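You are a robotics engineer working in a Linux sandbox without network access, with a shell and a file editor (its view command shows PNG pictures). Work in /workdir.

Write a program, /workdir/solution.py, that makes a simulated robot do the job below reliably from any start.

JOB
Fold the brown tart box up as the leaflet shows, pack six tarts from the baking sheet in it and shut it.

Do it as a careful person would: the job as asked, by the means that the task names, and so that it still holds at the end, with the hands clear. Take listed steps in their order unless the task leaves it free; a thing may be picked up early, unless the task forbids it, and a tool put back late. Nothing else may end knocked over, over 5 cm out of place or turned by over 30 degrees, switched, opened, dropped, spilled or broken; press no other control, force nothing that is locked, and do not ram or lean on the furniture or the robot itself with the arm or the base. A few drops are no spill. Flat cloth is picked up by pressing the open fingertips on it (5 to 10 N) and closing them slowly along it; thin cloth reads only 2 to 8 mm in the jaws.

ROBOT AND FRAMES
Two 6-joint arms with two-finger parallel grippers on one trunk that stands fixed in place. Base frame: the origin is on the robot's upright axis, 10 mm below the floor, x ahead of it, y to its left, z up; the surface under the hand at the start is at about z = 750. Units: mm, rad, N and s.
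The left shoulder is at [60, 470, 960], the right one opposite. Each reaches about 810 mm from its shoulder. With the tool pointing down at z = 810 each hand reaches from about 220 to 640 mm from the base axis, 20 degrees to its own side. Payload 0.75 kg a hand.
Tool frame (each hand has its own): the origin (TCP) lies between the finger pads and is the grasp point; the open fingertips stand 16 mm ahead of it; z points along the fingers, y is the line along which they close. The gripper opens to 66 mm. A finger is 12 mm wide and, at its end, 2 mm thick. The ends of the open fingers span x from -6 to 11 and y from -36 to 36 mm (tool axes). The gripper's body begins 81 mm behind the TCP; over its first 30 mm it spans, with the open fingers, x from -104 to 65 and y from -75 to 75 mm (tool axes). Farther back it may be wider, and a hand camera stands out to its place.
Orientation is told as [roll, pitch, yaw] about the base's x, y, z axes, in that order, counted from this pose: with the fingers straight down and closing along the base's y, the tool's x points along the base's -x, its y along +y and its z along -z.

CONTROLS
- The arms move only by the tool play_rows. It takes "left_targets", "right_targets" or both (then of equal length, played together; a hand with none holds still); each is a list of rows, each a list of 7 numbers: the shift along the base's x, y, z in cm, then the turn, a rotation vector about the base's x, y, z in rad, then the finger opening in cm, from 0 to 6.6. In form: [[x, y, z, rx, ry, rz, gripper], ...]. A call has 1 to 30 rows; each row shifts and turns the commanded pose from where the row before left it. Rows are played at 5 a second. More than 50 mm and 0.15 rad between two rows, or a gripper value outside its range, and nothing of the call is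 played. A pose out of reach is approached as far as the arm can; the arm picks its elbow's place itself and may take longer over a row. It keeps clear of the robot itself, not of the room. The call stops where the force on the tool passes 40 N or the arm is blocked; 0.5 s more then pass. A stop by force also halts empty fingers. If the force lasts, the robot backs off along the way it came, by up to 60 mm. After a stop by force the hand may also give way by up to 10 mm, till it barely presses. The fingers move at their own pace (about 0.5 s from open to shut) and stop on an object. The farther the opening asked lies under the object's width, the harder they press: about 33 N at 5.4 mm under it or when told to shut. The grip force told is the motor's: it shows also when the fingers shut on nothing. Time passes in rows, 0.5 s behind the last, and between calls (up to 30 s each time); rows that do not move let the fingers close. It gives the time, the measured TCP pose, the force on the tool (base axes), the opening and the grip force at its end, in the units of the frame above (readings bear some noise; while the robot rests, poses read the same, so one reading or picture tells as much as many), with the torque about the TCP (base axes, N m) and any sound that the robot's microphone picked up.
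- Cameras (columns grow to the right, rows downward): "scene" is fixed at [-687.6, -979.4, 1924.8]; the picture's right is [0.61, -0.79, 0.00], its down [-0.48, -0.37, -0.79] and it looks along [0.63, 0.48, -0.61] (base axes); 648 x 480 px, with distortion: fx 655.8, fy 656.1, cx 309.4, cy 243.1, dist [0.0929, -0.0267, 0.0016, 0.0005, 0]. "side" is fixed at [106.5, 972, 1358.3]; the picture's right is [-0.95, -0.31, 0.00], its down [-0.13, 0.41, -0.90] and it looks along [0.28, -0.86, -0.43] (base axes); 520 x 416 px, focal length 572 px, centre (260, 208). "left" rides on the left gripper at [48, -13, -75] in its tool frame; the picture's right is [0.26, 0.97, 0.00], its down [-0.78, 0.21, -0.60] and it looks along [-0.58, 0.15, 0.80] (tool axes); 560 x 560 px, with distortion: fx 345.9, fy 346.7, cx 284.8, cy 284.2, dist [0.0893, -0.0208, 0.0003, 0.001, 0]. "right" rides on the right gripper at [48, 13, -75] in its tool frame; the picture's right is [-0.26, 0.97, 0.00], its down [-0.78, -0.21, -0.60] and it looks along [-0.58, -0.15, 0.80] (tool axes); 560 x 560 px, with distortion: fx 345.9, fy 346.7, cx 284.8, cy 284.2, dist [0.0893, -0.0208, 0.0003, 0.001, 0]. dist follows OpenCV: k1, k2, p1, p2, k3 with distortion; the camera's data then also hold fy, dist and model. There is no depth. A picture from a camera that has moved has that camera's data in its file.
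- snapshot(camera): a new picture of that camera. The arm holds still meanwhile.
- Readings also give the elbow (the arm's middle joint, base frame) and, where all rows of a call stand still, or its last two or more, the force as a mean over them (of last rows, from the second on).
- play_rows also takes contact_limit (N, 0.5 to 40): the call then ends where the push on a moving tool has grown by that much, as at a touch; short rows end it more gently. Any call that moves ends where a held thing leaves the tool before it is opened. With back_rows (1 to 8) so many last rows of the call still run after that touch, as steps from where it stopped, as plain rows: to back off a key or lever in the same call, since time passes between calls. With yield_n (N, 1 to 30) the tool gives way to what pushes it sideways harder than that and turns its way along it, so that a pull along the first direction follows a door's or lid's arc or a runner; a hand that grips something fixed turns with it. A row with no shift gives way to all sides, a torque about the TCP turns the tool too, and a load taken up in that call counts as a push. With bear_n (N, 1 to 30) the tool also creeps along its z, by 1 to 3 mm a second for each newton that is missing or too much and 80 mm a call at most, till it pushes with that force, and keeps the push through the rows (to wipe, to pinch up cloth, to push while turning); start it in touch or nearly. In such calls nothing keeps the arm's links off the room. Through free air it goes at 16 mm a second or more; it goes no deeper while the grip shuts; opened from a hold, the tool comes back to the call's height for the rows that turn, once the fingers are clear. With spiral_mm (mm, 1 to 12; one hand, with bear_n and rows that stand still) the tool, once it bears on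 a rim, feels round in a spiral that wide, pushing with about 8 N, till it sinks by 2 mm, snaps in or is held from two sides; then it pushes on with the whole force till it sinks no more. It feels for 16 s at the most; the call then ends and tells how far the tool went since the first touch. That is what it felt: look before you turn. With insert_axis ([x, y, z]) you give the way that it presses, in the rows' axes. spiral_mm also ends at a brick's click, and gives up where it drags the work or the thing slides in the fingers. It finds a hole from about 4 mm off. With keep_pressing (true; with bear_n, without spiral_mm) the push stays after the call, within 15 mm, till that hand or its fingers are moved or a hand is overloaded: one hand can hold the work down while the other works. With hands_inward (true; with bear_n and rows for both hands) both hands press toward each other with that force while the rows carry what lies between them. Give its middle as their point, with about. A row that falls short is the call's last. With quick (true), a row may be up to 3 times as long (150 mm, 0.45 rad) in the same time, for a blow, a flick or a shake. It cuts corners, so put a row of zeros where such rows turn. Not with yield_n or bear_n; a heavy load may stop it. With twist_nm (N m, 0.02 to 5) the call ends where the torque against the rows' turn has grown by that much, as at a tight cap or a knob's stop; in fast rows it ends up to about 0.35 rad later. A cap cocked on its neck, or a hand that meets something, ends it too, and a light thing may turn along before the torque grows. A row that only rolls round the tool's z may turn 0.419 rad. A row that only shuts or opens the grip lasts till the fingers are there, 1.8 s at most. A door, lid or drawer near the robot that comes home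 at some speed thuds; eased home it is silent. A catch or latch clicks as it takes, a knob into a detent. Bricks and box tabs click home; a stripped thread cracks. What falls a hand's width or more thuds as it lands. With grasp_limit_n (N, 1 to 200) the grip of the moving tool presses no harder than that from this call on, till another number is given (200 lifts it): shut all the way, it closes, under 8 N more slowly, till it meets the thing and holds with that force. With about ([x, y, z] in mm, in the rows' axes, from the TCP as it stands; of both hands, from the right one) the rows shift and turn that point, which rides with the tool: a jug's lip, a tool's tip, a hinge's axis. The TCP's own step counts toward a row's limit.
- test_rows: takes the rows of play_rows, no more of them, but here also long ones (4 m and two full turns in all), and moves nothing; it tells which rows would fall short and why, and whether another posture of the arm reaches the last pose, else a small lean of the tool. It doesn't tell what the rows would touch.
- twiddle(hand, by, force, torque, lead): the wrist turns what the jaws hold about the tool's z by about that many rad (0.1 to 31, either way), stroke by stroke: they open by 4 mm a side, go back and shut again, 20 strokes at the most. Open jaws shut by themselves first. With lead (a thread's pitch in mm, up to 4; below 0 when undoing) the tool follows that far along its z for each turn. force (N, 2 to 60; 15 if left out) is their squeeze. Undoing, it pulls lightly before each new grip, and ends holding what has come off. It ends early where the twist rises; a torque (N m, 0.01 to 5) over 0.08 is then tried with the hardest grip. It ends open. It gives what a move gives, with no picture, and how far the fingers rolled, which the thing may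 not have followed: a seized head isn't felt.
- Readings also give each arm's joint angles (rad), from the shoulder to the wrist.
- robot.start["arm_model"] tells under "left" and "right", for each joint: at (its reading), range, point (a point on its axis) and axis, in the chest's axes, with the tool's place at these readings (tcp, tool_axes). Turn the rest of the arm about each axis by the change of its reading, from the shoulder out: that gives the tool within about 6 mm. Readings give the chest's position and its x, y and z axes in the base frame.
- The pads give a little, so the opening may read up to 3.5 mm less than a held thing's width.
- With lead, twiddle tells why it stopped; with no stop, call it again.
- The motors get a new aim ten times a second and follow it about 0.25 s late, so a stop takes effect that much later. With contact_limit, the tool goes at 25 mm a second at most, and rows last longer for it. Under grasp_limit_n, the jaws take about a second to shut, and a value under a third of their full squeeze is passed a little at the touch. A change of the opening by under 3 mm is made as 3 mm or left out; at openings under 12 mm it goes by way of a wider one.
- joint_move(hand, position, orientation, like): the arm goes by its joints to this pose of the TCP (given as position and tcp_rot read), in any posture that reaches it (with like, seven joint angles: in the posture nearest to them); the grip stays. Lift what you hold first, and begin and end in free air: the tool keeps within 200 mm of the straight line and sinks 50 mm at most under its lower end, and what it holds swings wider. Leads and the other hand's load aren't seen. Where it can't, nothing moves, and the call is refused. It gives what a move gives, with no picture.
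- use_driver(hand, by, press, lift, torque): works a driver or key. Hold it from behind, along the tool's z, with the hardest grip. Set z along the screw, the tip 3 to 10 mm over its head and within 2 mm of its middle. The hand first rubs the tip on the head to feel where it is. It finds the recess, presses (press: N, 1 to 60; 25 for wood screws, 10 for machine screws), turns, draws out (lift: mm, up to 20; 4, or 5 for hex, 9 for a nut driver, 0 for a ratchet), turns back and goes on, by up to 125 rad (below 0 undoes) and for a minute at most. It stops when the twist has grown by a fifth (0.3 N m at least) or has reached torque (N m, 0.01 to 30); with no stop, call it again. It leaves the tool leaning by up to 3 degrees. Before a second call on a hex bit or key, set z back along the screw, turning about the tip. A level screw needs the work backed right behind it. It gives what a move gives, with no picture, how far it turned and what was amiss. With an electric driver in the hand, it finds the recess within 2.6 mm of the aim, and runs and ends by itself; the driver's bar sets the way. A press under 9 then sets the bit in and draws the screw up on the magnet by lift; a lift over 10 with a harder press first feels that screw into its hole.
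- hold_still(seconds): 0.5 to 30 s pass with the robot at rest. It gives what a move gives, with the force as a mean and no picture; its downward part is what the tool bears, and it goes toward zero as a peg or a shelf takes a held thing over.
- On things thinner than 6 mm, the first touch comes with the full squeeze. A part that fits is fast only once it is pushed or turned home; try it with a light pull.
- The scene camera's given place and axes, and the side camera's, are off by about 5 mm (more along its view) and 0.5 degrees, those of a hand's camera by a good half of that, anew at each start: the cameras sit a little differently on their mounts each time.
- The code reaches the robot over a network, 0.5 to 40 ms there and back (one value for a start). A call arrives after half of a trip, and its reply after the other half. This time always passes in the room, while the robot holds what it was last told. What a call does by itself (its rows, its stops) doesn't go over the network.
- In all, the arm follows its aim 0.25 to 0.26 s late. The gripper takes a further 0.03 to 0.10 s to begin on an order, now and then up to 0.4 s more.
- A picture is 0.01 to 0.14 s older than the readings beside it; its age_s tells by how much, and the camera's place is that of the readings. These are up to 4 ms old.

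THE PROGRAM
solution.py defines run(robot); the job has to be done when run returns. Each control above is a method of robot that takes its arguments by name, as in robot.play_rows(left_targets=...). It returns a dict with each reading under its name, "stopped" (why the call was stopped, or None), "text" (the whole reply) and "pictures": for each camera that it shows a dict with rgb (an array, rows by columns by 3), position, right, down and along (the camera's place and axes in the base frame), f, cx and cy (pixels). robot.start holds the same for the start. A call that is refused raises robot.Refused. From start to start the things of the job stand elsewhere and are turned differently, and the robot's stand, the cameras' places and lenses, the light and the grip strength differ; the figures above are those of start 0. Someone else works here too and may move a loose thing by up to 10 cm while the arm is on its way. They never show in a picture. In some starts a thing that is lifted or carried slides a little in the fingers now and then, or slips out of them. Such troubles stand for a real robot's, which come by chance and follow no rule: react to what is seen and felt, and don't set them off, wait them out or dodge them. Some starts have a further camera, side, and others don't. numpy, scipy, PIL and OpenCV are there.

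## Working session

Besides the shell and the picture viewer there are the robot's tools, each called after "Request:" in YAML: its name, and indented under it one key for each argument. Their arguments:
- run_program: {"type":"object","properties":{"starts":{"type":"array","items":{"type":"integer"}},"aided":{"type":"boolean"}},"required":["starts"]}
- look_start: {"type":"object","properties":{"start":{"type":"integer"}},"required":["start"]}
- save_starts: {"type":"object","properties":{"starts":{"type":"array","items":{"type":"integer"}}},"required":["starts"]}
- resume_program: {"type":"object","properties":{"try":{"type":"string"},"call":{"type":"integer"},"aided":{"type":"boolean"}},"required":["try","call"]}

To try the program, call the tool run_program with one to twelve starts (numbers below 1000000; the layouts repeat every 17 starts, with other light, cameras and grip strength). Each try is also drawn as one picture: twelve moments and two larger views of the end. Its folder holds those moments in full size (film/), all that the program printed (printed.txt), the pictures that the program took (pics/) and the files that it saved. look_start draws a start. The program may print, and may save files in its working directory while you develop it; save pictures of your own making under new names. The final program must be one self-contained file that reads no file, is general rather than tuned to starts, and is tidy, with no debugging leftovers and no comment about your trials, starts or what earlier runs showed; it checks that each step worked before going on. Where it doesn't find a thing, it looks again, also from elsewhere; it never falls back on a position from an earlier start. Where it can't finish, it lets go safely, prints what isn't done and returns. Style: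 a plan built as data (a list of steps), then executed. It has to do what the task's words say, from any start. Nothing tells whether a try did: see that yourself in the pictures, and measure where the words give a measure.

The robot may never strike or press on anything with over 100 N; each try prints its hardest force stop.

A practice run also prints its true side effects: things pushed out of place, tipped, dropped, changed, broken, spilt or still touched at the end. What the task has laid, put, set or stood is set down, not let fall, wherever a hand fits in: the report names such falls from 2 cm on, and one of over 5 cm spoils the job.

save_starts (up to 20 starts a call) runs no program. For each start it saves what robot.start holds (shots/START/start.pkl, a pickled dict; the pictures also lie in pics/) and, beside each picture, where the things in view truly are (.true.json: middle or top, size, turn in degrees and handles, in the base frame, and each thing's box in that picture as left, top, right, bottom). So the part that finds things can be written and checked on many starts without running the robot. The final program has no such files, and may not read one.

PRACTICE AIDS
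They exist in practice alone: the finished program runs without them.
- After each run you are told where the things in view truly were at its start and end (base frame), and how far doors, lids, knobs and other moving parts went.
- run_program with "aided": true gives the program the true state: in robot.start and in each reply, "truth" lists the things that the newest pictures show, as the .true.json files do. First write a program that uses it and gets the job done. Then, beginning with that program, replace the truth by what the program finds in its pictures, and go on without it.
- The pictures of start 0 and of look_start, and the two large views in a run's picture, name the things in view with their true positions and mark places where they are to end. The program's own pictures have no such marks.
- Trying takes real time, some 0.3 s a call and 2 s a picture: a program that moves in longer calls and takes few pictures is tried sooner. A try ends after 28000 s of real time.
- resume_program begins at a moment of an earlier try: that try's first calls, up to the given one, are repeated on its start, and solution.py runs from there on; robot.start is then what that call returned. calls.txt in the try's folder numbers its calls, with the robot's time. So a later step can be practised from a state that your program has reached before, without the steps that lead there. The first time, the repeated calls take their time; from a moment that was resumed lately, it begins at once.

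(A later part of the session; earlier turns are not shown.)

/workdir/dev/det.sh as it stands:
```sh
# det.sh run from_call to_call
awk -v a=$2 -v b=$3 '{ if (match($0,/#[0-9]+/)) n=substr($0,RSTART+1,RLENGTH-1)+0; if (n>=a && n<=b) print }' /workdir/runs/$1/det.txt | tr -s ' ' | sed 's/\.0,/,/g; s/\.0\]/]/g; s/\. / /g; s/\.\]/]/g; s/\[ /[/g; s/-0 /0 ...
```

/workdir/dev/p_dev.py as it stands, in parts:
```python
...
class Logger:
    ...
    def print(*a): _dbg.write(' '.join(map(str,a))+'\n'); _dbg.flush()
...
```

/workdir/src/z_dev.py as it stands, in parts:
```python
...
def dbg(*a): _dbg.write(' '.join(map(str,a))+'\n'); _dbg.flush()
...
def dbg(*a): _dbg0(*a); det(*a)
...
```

```bash
cd /workdir && sh dev/det.sh 066_start8 532 610
```

```text
#532 look [462 -345] -4 438/457 off [-5 -2] -1 FS=88(87)
-- 14 roll the inner wall over the ears #532 t=1042
 place -1000 -> 24 [392 -252] 0 True
 #533 r0 [106 -1 82] e [0 -1 -1] F [0 -1 3] g 45/45 0 
 glance [-0.5 0.9] 0.2 55/60 off [-5 -1] -0
 #536 r1 [106 -1 24] e [0 -1 0] F [2 0 3] g 45/45 0 
 #537 r2 [106 -1 23] e [0 -1 -1] F [-1 -1 5] g 2/0 21 FFE=84 FS=88 box=(465,-344,-3)
 #538 r3 [30 93 23] e [0 -2 0] F [10 6 -4] g 2/0 21 FFE=86 FS=90 box=(396,-252,1)
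 #540 r4 [30 93 23] e [0 -2 0] F [6 3 -5] g 45/45 0 FFE=83 FS=87
 #541 r5 [31 94 85] e [1 -1 2] F [1 0 -5] g 45/45 0 
#547 look [390 -255] 1 558/613 off [-6 -3] 0 c1=35(38) c2=66(75) c3=26(13)
 #550 l0 [-98 222 168] e [0 1 -1] F [-4 6 2] g 60/60 0 
 #551 r1 [13 99 77] e [1 -1 1] F [-6 -6 1] g 66/66 0 
 glance [0.7 0 ] -0.1 131/150 off [-5 -3] -0
 #554 r2 [11 98 15] e [-1 -2 0] F [1 2 4] g 66/66 0 
 #555 r3 [11 92 1] e [-1 -1 0] F [-4 -3 10] g 66/66 0 
 #556 r4 [11 92 1] e [-1 1 0] F [3 6 18] g 62/62 1 FFE=82
 #557 r5 [8 76 16] e [-4 1 0] F [1 9 22] g 41/38 8 NFE=103 c2=74 c1=91 NS=88 FFE=101 FS=86 box=(395,-257,2)
 #558 l6 [-79 79 51] e [-1 1 -2] F [-3 6 3] g 60/60 0 FFE=102
 #559 l7 [-77 70 37] e [1 -3 6] F [-4 10 8] g 48/48 1 c3=15 FS=87
 #560 r8 [6 79 15] e [-6 3 0] F [-1 4 9] g 37/38 0 c3=14 NFE=92 c2=80 c1=90 FFE=96 FS=88 box=(395,-259,1)
 #561 r9 [13 30 166] e [1 0 2] F [0 2 -7] g 66/66 0 NFE=87 c2=84 c1=44 FFE=84 FS=87 box=(383,-312,-7)
 #562 r10 [61 79 118] e [-1 -1 0] F [-8 -6 1] g 50/50 0 
 glance [0 0] 0.0 0/96 off [1 58] 8
 #565 r11 [61 72 40] e [-1 -1 -2] F [3 1 1] g 32/32 0 
 #566 l12 [-128 231 124] e [0 -2 3] F [3 -8 -5] g 66/66 0 c2=85
 #567 r13 [61 68 36] e [-1 0 1] F [11 6 -4] g 28/29 0 box=(383,-313,-7)
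 #568 r14 [62 71 29] e [0 2 4] F [10 7 -3] g 31/32 0 c1=33 FFE=81 box=(382,-319,-8)
 #569 r15 [61 73 18] e [-1 1 2] F [2 2 5] g 28/29 0 c1=29 FFE=80 FS=86 box=(379,-322,-9)
 #570 r16 [63 74 17] e [1 0 1] F [-7 -5 3] g 25/25 0 c1=40 FFE=81 FS=85
 #571 r17 [63 75 15] e [1 -1 1] F [-8 -4 2] g 20/20 0 
 #572 r18 [62 78 15] e [0 -1 1] F [-8 -5 1] g 12/12 0 
 #573 r19 [62 78 14] e [0 -1 1] F [-2 -1 2] g 0/0 14 
 #575 r20 [62 78 14] e [0 -1 1] F [-2 -2 2] g 17/17 0 
 #576 r21 [62 79 14] e [0 -1 1] F [-3 -2 2] g 0/0 16 
 #578 r22 [62 79 14] e [0 -1 1] F [-5 -3 2] g 17/17 0 
 #579 r23 [61 80 52] e [-1 0 0] F [-9 -6 1] g 50/50 0 c1=43 box=(379,-324,-9)
 #580 r24 [62 80 138] e [0 0 1] F [1 1 -4] g 66/66 0 
#587 look [382 -288] 0 74/519 off [-3 36] 9 c1=90(43) c2=90(85) c3=90(14) FFE=90(81)
#602 look [373 -325] -9 592/600 off [-5 -1] 0 c1=44(43) c2=87(85) c3=12(14)
 place -1001 -> 24 [372 -252] 0 True
 #603 r0 [105 -1 83] e [-1 -1 -1] F [1 1 3] g 45/45 0 
 glance [0 1.4] 0.1 66/72 off [-5 0] 0
 #606 r1 [104 -1 23] e [-2 -1 -1] F [1 0 3] g 45/45 0 
 #607 r2 [104 -1 22] e [-2 -1 -2] F [3 2 6] g 2/0 21 FFE=85 FS=89 box=(376,-324,-8)
 #608 r3 [90 88 24] e [-2 0 0] F [-7 -5 1] g 2/0 21 FFE=86 FS=90 box=(375,-250,0)
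 #610 r4 [90 89 23] e [-2 1 0] F [-4 -3 1] g 46/45 0 FFE=84 FS=87 box=(375,-249,0)
```

```bash
cd /workdir && sh dev/det.sh 066_start5 704 790; ls dev; ls runs/066_start8
```

```text
#704 look [464 -326] -4 408/436 off [-2 1] 0 c2=81(70) c3=12(22) FS=90(89)
-- 14 roll the inner wall over the ears #704 t=1362
 place -1000 -> 24 [420 -240] 0 True
 #705 r0 [105 -2 83] e [-1 -2 -1] F [2 1 3] g 45/45 0 
 glance [-0.1 -0.4] 0.1 58/60 off [-2 1] 0
 #708 r1 [104 -2 23] e [-2 -2 0] F [0 0 3] g 45/45 0 
 #709 r2 [104 -2 21] e [-2 -2 -2] F [0 -1 2] g 2/0 20 FFE=85 FS=90 box=(462,-327,-3)
 #710 r3 [56 88 22] e [-1 -2 -1] F [7 4 -6] g 2/0 20 FFE=86 box=(419,-242,0)
 #712 r4 [56 87 22] e [-1 -2 -1] F [5 3 -5] g 45/45 0 FFE=84 FS=89
 #713 r5 [57 87 84] e [1 -2 0] F [0 0 -6] g 45/45 0 
#719 look [418 -241] 0 569/586 off [-1 1] 0 c1=36(36) c2=69(70) c3=23(22)
 #722 l0 [-97 221 168] e [1 0 -1] F [-4 6 2] g 60/60 0 
 #723 r1 [12 97 76] e [0 -2 0] F [-8 -6 1] g 66/66 0 
 glance [-0.8 1 ] 0.0 118/155 off [-2 2] 0
 #726 r2 [13 97 16] e [1 -3 0] F [2 1 4] g 66/66 0 
 #727 r3 [12 89 2] e [0 -2 1] F [3 2 16] g 65/66 0 
 #728 r4 [12 90 2] e [0 0 1] F [4 10 19] g 63/62 2 
 #729 r5 [10 74 14] e [-2 -2 -1] F [1 7 21] g 39/40 0 c1=90 c2=65 NFE=102 NS=85 FFE=94 FS=86 box=(419,-247,1)
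 #730 l6 [-79 79 51] e [-1 2 -3] F [-4 8 4] g 60/60 0 
 #731 l7 [-76 70 38] e [2 -3 7] F [-5 12 9] g 48/48 1 FFE=95
 #732 r8 [10 74 15] e [-2 -2 0] F [-2 -1 11] g 40/40 0 c2=69 c3=24 NS=86
 #733 r9 [12 34 167] e [0 -3 0] F [0 1 -6] g 66/66 0 c1=56 c2=80 c3=26 NFE=85 NS=84 FFE=85 FS=87 box=(418,-278,0)
 #734 r10 [61 77 118] e [-1 -3 0] F [-12 -8 -1] g 50/50 0 
 glance [-0.3 -0.2] 0.0 11/88 off [-1 38] 0
 #737 r11 [61 81 48] e [-1 8 7] F [9 10 12] g 31/32 0 c1=40 c2=89 NFE=83 NS=87 FFE=83 box=(419,-279,0)
 #738 l12 [-128 234 118] e [0 1 -3] F [5 -9 -4] g 66/66 0 c2=90 NS=88 FS=88 box=(418,-279,0)
 #739 r13 [60 79 47] e [-2 11 13] F [10 9 6] g 28/29 0 c1=36 c2=91 c3=27 box=(418,-282,0)
 #740 r14 [62 72 31] e [0 3 6] F [11 6 -1] g 31/32 0 c1=8 c2=101 c3=32 NFE=82 NS=84 FFE=80 FS=89 box=(414,-301,-3)
 #741 r15 [62 74 20] e [0 2 3] F [3 2 7] g 30/29 0 c1=0 c2=109 c3=34 FFE=82 box=(413,-302,-3)
 #742 r16 [62 78 19] e [0 3 3] F [-10 -4 5] g 25/25 0 c2=94 c3=32 FFE=77 box=(413,-303,-3)
 #743 r17 [64 75 16] e [2 -2 1] F [-11 -6 2] g 19/20 0 c1=7 c2=93 c3=31 box=(411,-304,-5)
 #744 r18 [64 74 15] e [2 -5 1] F [-11 -7 4] g 11/12 0 c2=92 box=(410,-300,-5)
 #745 r19 [64 74 14] e [2 -5 1] F [-12 -6 3] g 0/0 24 c1=8 c2=90 FFE=76 FBE=82 box=(410,-294,-5)
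 #747 r20 [63 77 15] e [1 -3 1] F [-5 -2 4] g 17/17 0 c1=6 c2=92 c3=32 box=(408,-301,-5)
 #748 r21 [63 77 15] e [1 -2 1] F [-5 -3 3] g 0/0 26 c1=8 c2=90 c3=31 box=(408,-291,-5)
 #750 r22 [63 78 15] e [1 -1 1] F [1 0 3] g 17/17 0 c1=6 c2=91 c3=32 box=(409,-299,-5)
 #751 r23 [63 76 51] e [1 -4 -1] F [-12 -8 0] g 50/50 0 c1=21 c2=68 c3=30 FS=87 box=(407,-312,-6,4)
 #752 r24 [62 76 136] e [0 -4 -1] F [1 1 -6] g 66/66 0 c1=22 c2=63 c3=29 box=(407,-311,-6,15)
#759 look [407 -216] -7 49/507 off [21 168] -1 c1=90(24) c2=90(78) c3=90(26) FS=90(84) FFE=90(77) FW=101(0) NS=90(84) NFE=90(82)
#774 look [367 -380] -7 599/649 off [-2 1] -1 c1=23(24) c2=77(78) c3=29(26)
 place -1001 -> 24 [360 -270] 0 True
 #775 r0 [105 -3 84] e [-1 -3 0] F [0 1 4] g 45/45 0 
 glance [-0.3 -1.1] 0.1 60/61 off [-2 0] -0
 #778 r1 [107 -2 25] e [1 -2 1] F [1 0 4] g 45/45 0 
 #779 r2 [106 -3 22] e [0 -3 -1] F [2 0 2] g 2/0 20 c1=14 FFE=76 FS=89 box=(367,-381,-6)
 #780 r3 [87 118 24] e [1 -3 1] F [-8 -5 2] g 2/0 21 box=(360,-271,0)
 #782 r4 [86 118 24] e [1 -2 1] F [-6 -5 3] g 45/45 0 c1=15 FFE=77
 #783 r5 [87 119 84] e [1 -2 1] F [0 -1 -6] g 45/45 0 
#789 look [359 -269] 0 583/677 off [-1 2] 0 c1=17(15) c2=81(78) c3=22(26)
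S.py
V.npy
ba.py
cal.py
cam.py
det.sh
dry.py
e1.py
e10.py
e11.py
e12.py
e13.py
e14.py
e2.py
e3.py
e4.py
e5.py
e6.py
e7.py
e8.py
e9.py
ed.py
fit0.py
fits12.pkl
fits13.pkl
fits5.pkl
fits7.pkl
half.json
hinges.py
kfit.py
kfit2.py
kin.py
last.sh
lib.py
lib0.py
lib1.py
lib2.py
lp.py
mk.sh
mk2.sh
mkcal.py
mont.py
mosaic.npy
mosaic.py
p_arm.py
p_box.py
p_dev.py
p_fold.py
plot.py
r1.py
r2.py
r3.py
r4.py
sfit.py
sfit2.py
sum.py
t1.py
t2.py
t3.py
t4.py
t5.py
t6.py
t7.py
tips.py
top.py
v.py
x1.py
x10.py
x11.py
x12.py
x13.py
x14.py
x15.py
x16.py
x17.py
x18.py
x2.py
x3.py
x4.py
x5.py
x6.py
x7.py
x8.py
x9.py
y1.py
y1t.py
y2.py
calls.txt
dbg.txt
det.txt
film
film.png
key1.npy
key10.npy
key11.npy
key12.npy
key13.npy
key14.npy
key2.npy
key3.npy
key4.npy
key5.npy
key6.npy
key7.npy
key8.npy
key9.npy
log.pkl
pics
printed.txt
solution.py
state1.pkl
state10.pkl
state11.pkl
state12.pkl
state13.pkl
state14.pkl
state2.pkl
state3.pkl
state4.pkl
state5.pkl
state6.pkl
state7.pkl
state8.pkl
state9.pkl
```

```bash
cd /workdir && sh dev/det.sh 066_start5 790 835; grep -n -- '-- 14' runs/065_start1/det.txt runs/066_start13/det.txt; sh dev/det.sh 066_start8 617 660
```

```text
 #791 l0 [-98 222 168] e [0 1 -1] F [-3 7 1] g 60/60 0 
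 #792 r1 [11 105 76] e [-1 -1 0] F [-6 -6 2] g 66/66 0 
 glance [-1 0.1] -0.0 165/185 off [-2 2] 0
 #795 r2 [11 106 9] e [-1 0 1] F [1 1 4] g 66/66 0 
 #796 r3 [12 100 2] e [0 0 1] F [-5 -4 12] g 66/66 0 
 #797 r4 [12 101 2] e [0 2 1] F [-1 5 20] g 63/62 2 
 #798 r5 [10 87 20] e [-2 0 -2] F [2 8 18] g 46/45 4 c1=74 c2=72 c3=25 NFE=95 NS=83 FFE=98 FS=82 box=(361,-275,2)
 #799 l6 [-79 78 52] e [-1 1 -2] F [-2 4 2] g 60/60 0 
#800 TEXT stopped in row 7 (right hand): the held thing left the tool; the commanded pose is now the measured one
 #801 l7 [-77 69 39] e [1 -3 8] F [-4 10 10] g 48/48 2 c1=78 c3=26 NFE=101 NS=84 FFE=104 FS=84
 #802 r8 [11 86 19] e [-1 -1 -2] F [1 0 9] g 44/45 0 
 #803 r9 [9 28 159] e [-3 -2 -3] F [0 1 -6] g 66/66 0 c1=76 c2=82 c3=28 NFE=98 NS=90 FFE=95 FS=90
 #804 r10 [58 78 114] e [-4 -2 -3] F [-9 -6 0] g 50/50 0 c1=75
 glance [0.3 0 ] 0.7 82/95 off [-3 6] -1
 #807 r11 [59 76 49] e [-3 3 8] F [0 3 20] g 34/32 7 c1=76 c2=71 c3=47 NFE=97 NS=92 FFE=94 FS=91 box=(363,-273,3)
 #808 l12 [-128 234 116] e [0 1 -5] F [3 -8 -4] g 66/66 0 c1=77 c2=70 c3=49 NFE=92 FFE=89
 #809 r13 [59 75 47] e [-3 6 13] F [1 4 13] g 33/29 11 c1=79 c2=60 c3=64 NFE=91
 #810 r14 [65 71 37] e [3 2 12] F [-1 -1 4] g 33/32 2 c1=87 c2=82 c3=56 NFE=89 NS=90 FFE=90 box=(368,-273,3)
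 #811 r15 [60 72 18] e [-2 0 2] F [1 0 10] g 28/29 3 c1=89 c2=98 c3=62 NFE=90 box=(366,-273,3)
 #812 r16 [63 74 18] e [1 -1 3] F [-10 -6 12] g 27/25 13 c2=96 c3=63 box=(367,-271,2)
 #813 r17 [63 74 18] e [1 -3 4] F [-7 -5 15] g 23/20 18 c1=90 c2=83 c3=81 box=(368,-271,2)
 #814 r18 [64 76 18] e [2 -3 4] F [-7 -5 13] g 14/12 14 c2=69 c3=105 NFE=91 NS=89
 #815 r19 [63 78 17] e [1 -2 4] F [-7 -5 12] g 10/0 33 c2=72 c3=108 NFE=90 box=(367,-272,1)
#817 TEXT heard: click, click
 #817 r20 [61 78 12] e [-1 -2 -2] F [-5 -2 2] g 17/17 0 c2=81 c3=98
 #818 r21 [61 78 12] e [-1 -2 -2] F [-3 -2 7] g 10/0 33 c2=82 c3=99 box=(367,-272,2)
 #820 r22 [61 78 11] e [-1 -1 -3] F [-5 -3 3] g 17/17 0 c3=97
 #821 r23 [59 78 49] e [-3 -2 -4] F [-8 -5 1] g 50/50 0 box=(367,-274,1)
 #822 r24 [59 77 135] e [-3 -3 -3] F [1 0 -5] g 66/66 0 
#831 look [365 -272] 1 397/458 off [-2 2] 0 c1=90(90) c2=90(82) c3=90(97)
-- 15 fold the far wing up #831 t=1623
 place -1000 -> 23 [368 -30] 0 True
 #832 r0 [-103 43 85] e [3 3 2] F [5 6 -1] g 45/45 0 
 glance [-1.5 -2.1] -0.3 62/74 off [-3 0] 0
 #835 r1 [-103 41 24] e [3 1 0] F [0 1 4] g 45/45 0 
runs/065_start1/det.txt:308:-- 14 roll the inner wall over the ears #629 t=1293
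runs/066_start13/det.txt:322:-- 14 roll the inner wall over the ears #579 t=1094
#617 look [370 -250] 0 646/727 off [-5 -1] 0 c1=47(43) c2=80(85) c3=16(14)
 #619 l0 [-98 220 170] e [0 -2 1] F [-3 7 2] g 60/60 0 
 #620 r1 [11 92 83] e [-1 1 0] F [-5 -5 2] g 66/66 0 
 glance [-1.6 1.2] -0.2 113/114 off [-6 1] 0
 #623 r2 [10 91 19] e [-2 0 -1] F [2 1 3] g 66/66 0 
 #624 r3 [10 86 1] e [-2 0 0] F [3 3 13] g 59/60 0 
 #625 r4 [9 86 1] e [-3 0 0] F [-1 0 22] g 60/60 0 
 #626 r5 [9 83 4] e [-3 0 -1] F [7 9 13] g 55/54 0 c1=52 FS=86 box=(375,-250,0)
 #627 r6 [9 79 6] e [-3 -1 -1] F [7 11 18] g 48/49 0 NFE=88 c1=67 FFE=86 FS=85
 #628 r7 [7 76 16] e [-5 -3 -3] F [4 10 22] g 51/55 0 NFE=89 c2=80 c1=82 FFE=98 FS=86 box=(375,-251,0)
 #629 r8 [7 72 20] e [-5 -3 -3] F [3 10 31] g 51/55 0 NFE=91 c2=79 c1=89 FFE=95 FS=87 box=(375,-252,1)
 #630 l9 [-80 78 51] e [-2 1 -3] F [-4 6 3] g 60/60 0 
 #631 l10 [-77 71 35] e [1 -2 4] F [-4 9 6] g 48/48 0 c3=15 c2=83 FFE=94 FS=88
 #632 r11 [9 72 23] e [-3 -3 -1] F [1 -2 13] g 54/55 0 NFE=89 c2=87 c1=86 NS=89 FFE=89
 #633 r12 [10 17 161] e [-2 1 0] F [1 1 -6] g 66/66 0 c2=88 c1=85 FS=89
 #634 r13 [59 81 118] e [-3 1 1] F [-9 -6 -1] g 50/50 0 
 glance [0.5 -3.9] 0.2 116/143 off [-6 0] -1
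 #637 r14 [59 77 46] e [-3 4 4] F [3 3 9] g 32/32 0 c3=27 c2=91 c1=86 NS=90 FS=90 box=(376,-249,1)
 #638 l15 [-128 232 124] e [0 -1 3] F [3 -7 -5] g 66/66 0 c3=26 c2=92 c1=87
 #639 r16 [60 72 41] e [-2 4 7] F [8 7 1] g 31/29 4 NFE=90 c2=97 c1=88 FFE=90
 #640 r17 [62 72 36] e [0 3 11] F [4 3 4] g 33/32 1 c3=37 c2=98
 #641 r18 [62 77 22] e [0 5 6] F [3 2 10] g 30/29 4 c3=58 c1=89 box=(376,-248,1)
 #642 r19 [63 78 22] e [1 4 6] F [-9 -6 10] g 27/25 5 c3=62 c2=97 box=(377,-248,1)
 #643 r20 [64 78 22] e [2 1 8] F [-8 -5 11] g 25/20 18 c3=63
 #644 r21 [65 79 22] e [3 -1 8] F [-8 -6 13] g 24/12 20 box=(378,-246,0)
 #645 r22 [65 79 22] e [3 -1 8] F [-8 -7 11] g 24/0 19 c2=96
 #647 r23 [65 79 22] e [3 -1 8] F [-7 -6 11] g 24/17 19 c3=64
 #648 r24 [65 79 21] e [3 -1 8] F [-7 -6 11] g 24/0 19 
 #650 r25 [65 79 21] e [3 -1 8] F [-6 -6 12] g 24/17 19 
 #651 r26 [61 81 54] e [-1 1 1] F [-7 -6 2] g 50/50 0 c3=34 NFE=88 c2=79 c1=69 FFE=88 box=(378,-249,1)
 #652 r27 [60 81 139] e [-2 1 2] F [1 0 -5] g 66/66 0 NFE=87 c1=52 NS=89 FFE=86 FS=88 box=(378,-250,1)
#659 look [372 -250] 1 547/594 off [-6 0] 0 c1=55(52) c2=71(79) c3=40(34)
```

```bash
cd /workdir && python3 dev/sum.py 066 7 14 | cut -c1-420
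```

```text
== 066_start13
7#358: mv(-1001>25 420,-210,0) c2=-0 c3=-0; c2=7 c3=-0 OFF(2.,6.,0); c2=15 c3=3; 
8#407: c2=10 c3=10 OFF(3.,6.,-0); c2=15(10) c3=11(16); 
9#439: c2=28(10) c3=4(23); c2=53(28) c3=22(49); 
10#489: c2=53 c3=49 OFF(4.,6.,-0); 
11#516: c1=24; c1=45; 
12#549: c3=40(47) NS=91; 
13#564: c2=64(53) c3=36(47) FS=87; 
14#579: mv(-1001>24 408,-240,0) c1=44 c2=53 c3=47; c1=90 c2=90(76) c3=90(103); FAILED not all six tarts are seen in the box end #1475 t=2650 real 2860 cpu 128
== 066_start2
7#384: mv(3>25 360,-258,0) c2=0 c3=0; c2=17(12) c3=-1; c2=22 c3=-0; 
8#434: c2=22(12) c3=-1(8); c2=26(11) c3=-0(15); c2=29(10) c3=2(22); 
9#482: mv(6>25 360,-270,0) c2=30(10) c3=2(22); c2=56(32) c3=13(38); 
10#522: c2=64 c3=38 NBE=74(81); 
11#547: c1=22 c2=73(64) c3=26(38); c1=39; 
12#580: c2=69(62) c3=26(34) NS=90; 
13#595: c2=80(62) c3=17(34) FS=85; 
14#611: mv(5>25 360,-252,0) c1=38 c2=62 c3=34; gl2/94 c1=94(37) c2=74(61) c3=54(34) FFE=86(79) OFF(-2.,35.,-1); mv(-7>25 360,-252,0) c1=69(38) c2=80(61) c3=52(34) NBE=74(81) OFF(-1.,13.,-0); gl0/98 c1=78(2) c2=82(-5) c3=67(7) NBE=74(81) OFF(-24.,138.,2) 45/423; c1=90(2) c2=90(-5) c3=90(7) FFE=90(77) NBE=74(81) 212/514; c1=90(2) c2=90(-5) c3=90(7) FFE=90(77) NBE=74(81) 213/513; FAILED the box is not to be seen end #76
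== 066_start3
7#490: mv(1>25 360,-168,0) c2=0 c3=0; c2=17(12) c3=-1; c2=22 c3=-0; 
8#540: mv(5>25 360,-192,0) c2=28(22) c3=-5(-0); c2=10(15) c3=16(9); c2=9(13) c3=22(17); 
9#587: c2=41 c3=28; 
10#612: c2=93(77) c3=11(28); 
11#637: c1=26(20); mv(0>25 360,-210,0) c1=15 c2=86(77) c3=10(23); c1=35 c2=61(74) c3=36(23); 
12#685: mv(7>24 380,-222,-6) NS=74; c2=82(74) c3=13(23) NS=83; 
13#715: 
14#715: gl9/85 c1=90(41) c2=90(78) c3=90(26) FS=90(84) FFE=90(79) FBE=-1(83) NS=90(83) NFE=90(80) NBE=-4(86) OFF(-4.,44.,-0) 26/484; c1=41 c2=82(78) c3=21(26) FFE=94(79); mv(-1001>25 360,-252,0) c1=41 c2=78 c3=18(26); BACK('the hand is held up') c1=50 c2=78 c3=28; c1=51 c2=83(75) c3=30(38); gl0/91 c1=90(42) c2=90(78) c3=90(33) FBE=77(83) NS=90(83) NFE=90(80) OFF(-6.,25.,-1) 197/382; FAILED not all six tarts are seen 
== 066_start5
7#543: c2=11 c3=3; c2=23(19) c3=5; 
8#576: c2=24(16) c3=10(20); 
9#592: c2=59(46) c3=14(28); 
10#616: c2=84(77) c3=21(28); 
11#641: c1=21 c2=85(78) c3=14(22); c1=38; 
12#674: c3=16(22) NS=84; 
13#689: c2=81(70) c3=12(22) FS=89; 
14#704: mv(-1000>24 420,-240,0) c1=36 c2=70 c3=22; gl11/88 c1=90(24) c2=90(78) c3=90(26) FS=90(84) FFE=90(77) FW=101(0) NS=90(84) NFE=90(82) OFF(21.,168.,-1) 49/507; c1=24 c2=78 c3=26; mv(-1001>24 360,-270,0) c1=15 c2=78 c3=22(26); #817 heard: click, click c1=90 c2=90(82) c3=90(97); FAILED not all six tarts are seen in the box end #1723 t=2983 real 3038 cpu 168
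== 066_start7
7#415: c2=14(3) c3=2(13); c2=22(3) c3=8(28); 
8#448: mv(4>25 400,-228,0) c2=24(3) c3=7(28); c2=32(3) c3=15(46); 
9#481: c2=27(6) c3=46(68); 
10#504: c1=0(9) c2=38(6) c3=45(69); c1=0(19) c2=69(6) c3=23(69); 
11#547: c1=28 c2=55(6) c3=18(69); c1=40(47) c2=57(6) c3=24(68); 
12#580: 
13#580: mv(4>25 388,-252,0) c1=40(47) c2=53(6) c3=29(68) FS=76; c2=31(6) c3=45(68) FS=86; 
14#610: c1=52 c2=32 c3=74; c1=52 c2=33 c3=74; c1=52 c2=34 c3=74; c1=52 c2=33 c3=74; c1=52 c2=34 c3=74; mv(7>25 368,-252,0) c1=52 c2=38(34) c3=70(74); c1=52 c2=34 c3=74; FAILED the fold does not hold end #892 t=1733 real 1856 cpu 70
== 066_start8
7#354: c2=17(12) c3=-1; c2=22 c3=-1; 
8#387: c2=25(18) c3=-3(8); c2=26(17) c3=0(12); 
9#419: c2=57 c3=15; 
10#444: c2=62(87) c3=45(16); 
11#469: c1=23 c2=76(87) c3=27(13); c1=40 c2=65(75) c3=22(13) OFF(-6.,-2.,-0); 
12#502: NS=90 OFF(-6.,-2.,-0); 
13#517: FS=87; 
14#532: mv(-1000>24 392,-252,0) c1=38 c2=66(75) c3=26(13) OFF(-6.,-3.,-0); gl0/96 c1=90(43) c2=90(85) c3=90(14) FFE=90(81) OFF(-3.,36.,9) 74/519; c1=43 c2=85 c3=14; mv(-1001>24 372,-252,0) c1=47(43) c2=80(85) c3=14; c1=52 c2=71(79) c3=40(34) OFF(-6.,-0.,-0); c1=52 c2=70(77) c3=44(36); c1=52 c2=68(76) c3=46(38) OFF(-6.,-1.,-0); c1=52 c2=71(76) c3=44(38); c1=52 c2=68(76) c3=47(38); FAILED the fold does not hold end #82
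```

```bash
cd /workdir && sh dev/det.sh 066_start7 653 690 | cut -c1-120; echo; sh dev/det.sh 066_start13 600 630| cut -c1-120
```

```text
#656 look [380 -256] 2 622/663 off [2 1] -1 c1=52(52) c2=33(32) c3=72(74)
 #658 l0 [-98 221 170] e [0 0 1] F [-1 5 2] g 60/60 0 
 #659 r1 [12 89 89] e [0 -2 -1] F [-5 -5 2] g 66/66 0 
 glance [-0.7 0.7] 0.1 120/147 off [2 1] -0
 #662 r2 [12 89 22] e [0 -1 -1] F [0 0 4] g 66/66 0 
 #663 r3 [12 85 2] e [0 0 1] F [-2 -1 17] g 58/58 0 
 #664 r4 [12 85 2] e [0 0 1] F [-4 -1 28] g 58/58 0 
 #665 r5 [12 81 5] e [0 0 1] F [2 7 19] g 50/51 0 c1=60 FFE=85 FS=85
 #666 r6 [11 81 14] e [-1 0 -1] F [4 9 22] g 54/57 0 c1=73 FFE=87 NFE=89 FS=84
 #667 r7 [10 76 23] e [-2 0 -2] F [4 10 26] g 54/58 0 c1=88 FFE=89 NFE=90
 #668 l8 [-80 80 50] e [-2 2 -4] F [-4 10 4] g 60/60 0 
 #669 l9 [-78 72 34] e [0 -1 3] F [-4 8 5] g 48/48 0 c2=34 c3=77
 #670 r10 [12 76 25] e [0 -1 0] F [0 1 12] g 56/58 0 c1=85 NFE=89
 #671 r11 [11 16 159] e [-1 0 -2] F [1 1 -6] g 66/66 0 c2=35 c3=78 c1=81 FFE=88
 #672 r12 [60 82 116] e [-2 2 -1] F [-8 -6 0] g 50/50 0 
 glance [0.7 0.8] -0.3 84/93 off [2 2] -1
 #675 r13 [62 75 41] e [0 2 -1] F [3 2 4] g 33/32 0 c2=39 c3=93 c1=84 FFE=89 FS=88 box=(379,-253,3)
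 #676 l14 [-129 233 120] e [-1 0 -1] F [4 -8 -4] g 66/66 0 c3=95 c1=85 box=(379,-254,3)
 #677 r15 [62 74 37] e [0 5 3] F [9 6 0] g 28/29 2 c2=40 c3=101 c1=86 NFE=90 box=(379,-255,3)
 #678 r16 [63 72 27] e [1 3 2] F [9 5 1] g 32/32 1 c2=44 c3=106 c1=88 box=(379,-256,3)
 #679 r17 [62 74 18] e [0 1 1] F [-1 0 6] g 29/29 1 c2=46 c3=113 c1=89 FFE=90
 #680 r18 [63 76 16] e [1 2 0] F [-7 -5 4] g 24/25 2 c2=47 c3=119 c1=90 box=(380,-256,4)
 #681 r19 [63 76 15] e [1 -1 1] F [-8 -5 5] g 18/20 2 c2=50 c3=122 box=(380,-258,4)
#682 TEXT stopped in row 2 (right hand): the held thing left the tool; the commanded pose is now the measured one
 #683 r20 [63 77 14] e [1 -3 0] F [1 -1 3] g 10/12 22 c2=59 c3=121 box=(380,-259,3)
 #684 r21 [63 77 14] e [1 -3 0] F [1 -2 2] g 10/0 22 
 #686 r22 [61 81 14] e [-1 2 0] F [-1 0 2] g 12/17 14 c2=54 c3=123 c1=91 box=(379,-255,4)
 #687 r23 [61 81 14] e [-1 2 0] F [-3 -2 4] g 10/0 26 c2=58 c3=122
 #689 r24 [61 81 14] e [-1 2 0] F [0 -1 1] g 19/17 1 c2=52 c3=119 c1=90 box=(379,-253,4)
 #690 r25 [61 80 50] e [-1 0 -2] F [-8 -5 0] g 50/50 1 c2=36 c3=83 c1=76 FFE=88 NFE=89 box=(379,-247,4,1)

 #601 r2 [12 96 20] e [0 -1 1] F [1 0 3] g 66/64 0 
 #602 r3 [11 86 1] e [-1 -2 0] F [-2 -2 11] g 66/64 0 
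 #603 r4 [11 86 1] e [-1 -1 0] F [6 10 17] g 59/60 0 box=(402,-244,1)
 #604 r5 [9 77 8] e [-3 -3 -1] F [6 10 16] g 48/49 0 NFE=89 NS=90 c1=73 FS=85 FFE=87 box=(402,-247,1)
 #605 r6 [7 74 17] e [-5 -5 -2] F [3 7 28] g 52/54 0 c1=84 FFE=89 box=(401,-248,1)
 #606 r7 [7 71 21] e [-5 -5 -2] F [3 10 30] g 52/56 0 NFE=90 c1=90 c2=52 FFE=94
 #607 l8 [-78 77 52] e [0 0 -2] F [-6 11 4] g 60/60 0 
 #608 l9 [-76 71 33] e [2 -2 2] F [-5 10 5] g 48/48 1 c2=57 c3=49
 #609 r10 [9 71 23] e [-3 -5 0] F [-1 -1 10] g 55/56 0 NFE=89 c1=87 c2=58 FFE=89
 #610 r11 [9 17 161] e [-3 0 -1] F [0 0 -5] g 66/66 0 c1=81 c2=59 c3=50 FFE=88
 #611 r12 [61 81 119] e [-1 1 1] F [-10 -7 -1] g 50/50 0 box=(401,-249,1)
 glance [1.1 0.3] 0.1 69/86 off [4 10] -0
 #614 r13 [60 75 45] e [-2 2 3] F [2 1 6] g 32/32 0 c1=83 c2=66 c3=60 FS=88 FFE=89 box=(402,-245,2)
 #615 l14 [-128 234 120] e [0 1 -1] F [4 -8 -4] g 66/66 0 
 #616 r15 [59 73 40] e [-3 5 5] F [9 7 1] g 30/29 2 c1=85 c2=69 c3=66 FS=89 box=(402,-246,2)
 #617 r16 [62 71 31] e [0 2 6] F [8 5 -1] g 31/32 2 NFE=90 c1=87 c2=76 c3=70
 #618 r17 [60 74 20] e [-2 2 3] F [1 1 5] g 28/29 1 c1=89 c2=86 c3=75 FFE=90
 #619 r18 [61 74 19] e [-1 0 4] F [-8 -5 5] g 25/25 5 c1=90 c2=85 c3=78
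 #620 r19 [62 76 19] e [0 -1 5] F [-8 -6 7] g 20/20 4 c2=76 c3=92 box=(402,-245,1)
 #621 r20 [62 77 19] e [0 -2 5] F [-8 -6 7] g 13/12 7 c2=69 c3=107
 #622 r21 [62 78 19] e [0 -1 5] F [-7 -5 8] g 10/0 22 c2=71 c3=109 box=(402,-246,1)
 #624 r22 [61 77 15] e [-1 -2 1] F [-4 -2 3] g 18/17 0 c2=74 c3=105
 #625 r23 [62 78 14] e [0 -1 1] F [3 2 4] g 10/0 22 c2=76
 #627 r24 [61 78 14] e [-1 -1 1] F [-5 -4 2] g 18/17 0 c3=103 box=(401,-246,1)
 #628 r25 [60 80 53] e [-2 0 1] F [-10 -6 2] g 50/50 0 box=(401,-248,1)
 #629 r26 [61 81 138] e [-1 1 0] F [2 1 -6] g 66/66 0 
```

```bash
cd /workdir && python3 - <<'E'
import re,glob,collections
import numpy as np
S=collections.defaultdict(list); G=collections.defaultdict(list)
for f in glob.glob('runs/06[56]*/dbg.txt'):
    k=0
    for l in open(f):
        if m:=re.match(r'-- (\d+) (.*) #',l): k=m[2][:28]
        if m:=re.search(r'look .* (\d+)/(\d+) off \[ *(\S+) +(\S+) *\]',l):
            bad=max(abs(float(m[3])),abs(float(m[4])))>9
            S[k].append((int(m[1])/int(m[2]),bad))
        if m:=re.search(r'glance .* (\d+)/(\d+) off \[ *(\S+) +(\S+) *\]',l):
            bad=max(abs(float(m[3])),abs(float(m[4])))>11
            G[k].append((int(m[1]),int(m[2]),bad))
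for k,v in S.items():
    g=[a for a,b in v if not b]; gl=sorted([(a/max(t,1),a,t) for a,t,b in G[k] if not b])[:2]
    print(k,'min %.2f med %.2f'%(min(g),np.median(g)),'bad',[round(a,2) for a,b in v if b],'gl',[x[1:] for x in gl],'bad',[(a,t) for a,t,b in G[k] if b][:6])
E
grep -h heard runs/06*/dbg.txt | sed 's/#[0-9]* //' | sort | uniq -c
```

```text
fold the far side up min 0.73 med 0.95 bad [] gl [(34, 35), (83, 84)] bad []
fold the near side up min 0.82 med 0.93 bad [] gl [(52, 77), (73, 88)] bad []
fold the far front ear in min 0.84 med 0.97 bad [] gl [(78, 116), (76, 109)] bad []
fold the near front ear in min 0.85 med 0.94 bad [0.09, 0.07] gl [(44, 60), (101, 127)] bad []
fold the far back ear in min 0.90 med 0.95 bad [] gl [(50, 63), (41, 42)] bad []
fold the near back ear in min 0.76 med 0.92 bad [] gl [(49, 66), (117, 155)] bad []
break the wall top's crease min 0.85 med 0.94 bad [] gl [(87, 96), (57, 62)] bad []
break the inner wall's creas min 0.79 med 0.90 bad [] gl [(50, 62), (56, 62)] bad []
bend the inner wall up min 0.74 med 0.88 bad [] gl [(97, 108), (55, 59)] bad []
bend the inner wall over min 0.82 med 0.90 bad [] gl [(106, 115), (51, 55)] bad []
fold the front wall up min 0.86 med 0.93 bad [] gl [(165, 210), (164, 204)] bad []
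set the near side upright min 0.86 med 0.91 bad [] gl [(55, 104), (39, 54)] bad []
set the far side upright min 0.92 med 0.94 bad [] gl [(68, 82), (51, 58)] bad []
roll the inner wall over the min 0.41 med 0.94 bad [0.14, 0.7, 0.66, 0.11, 0.05, 0.52, 0.1] gl [(96, 138), (104, 149)] bad [(0, 96), (2, 94), (40, 56), (66, 95), (0, 98), (9, 85)]
fold the far wing up min 0.72 med 0.90 bad [] gl [(33, 95), (57, 81)] bad [(30, 50)]
fold the near wing up min 0.76 med 0.86 bad [] gl [(35, 99), (149, 270)] bad []
fold the flap up min 0.85 med 0.91 bad [] gl [(49, 65), (62, 62)] bad []
press the far back ear in min 0.76 med 0.90 bad [] gl [(29, 55), (134, 206)] bad []
press the near back ear in min 0.80 med 0.91 bad [] gl [(90, 144), (92, 135)] bad []
fold the back wall up min 0.77 med 0.88 bad [] gl [(105, 165), (89, 139)] bad []
pack six tarts min 0.88 med 0.90 bad [] gl [(0, 0), (0, 0)] bad []
shut the lid min 0.86 med 0.86 bad [] gl [(101, 166), (152, 229)] bad []
      3 TEXT heard: click, click
```

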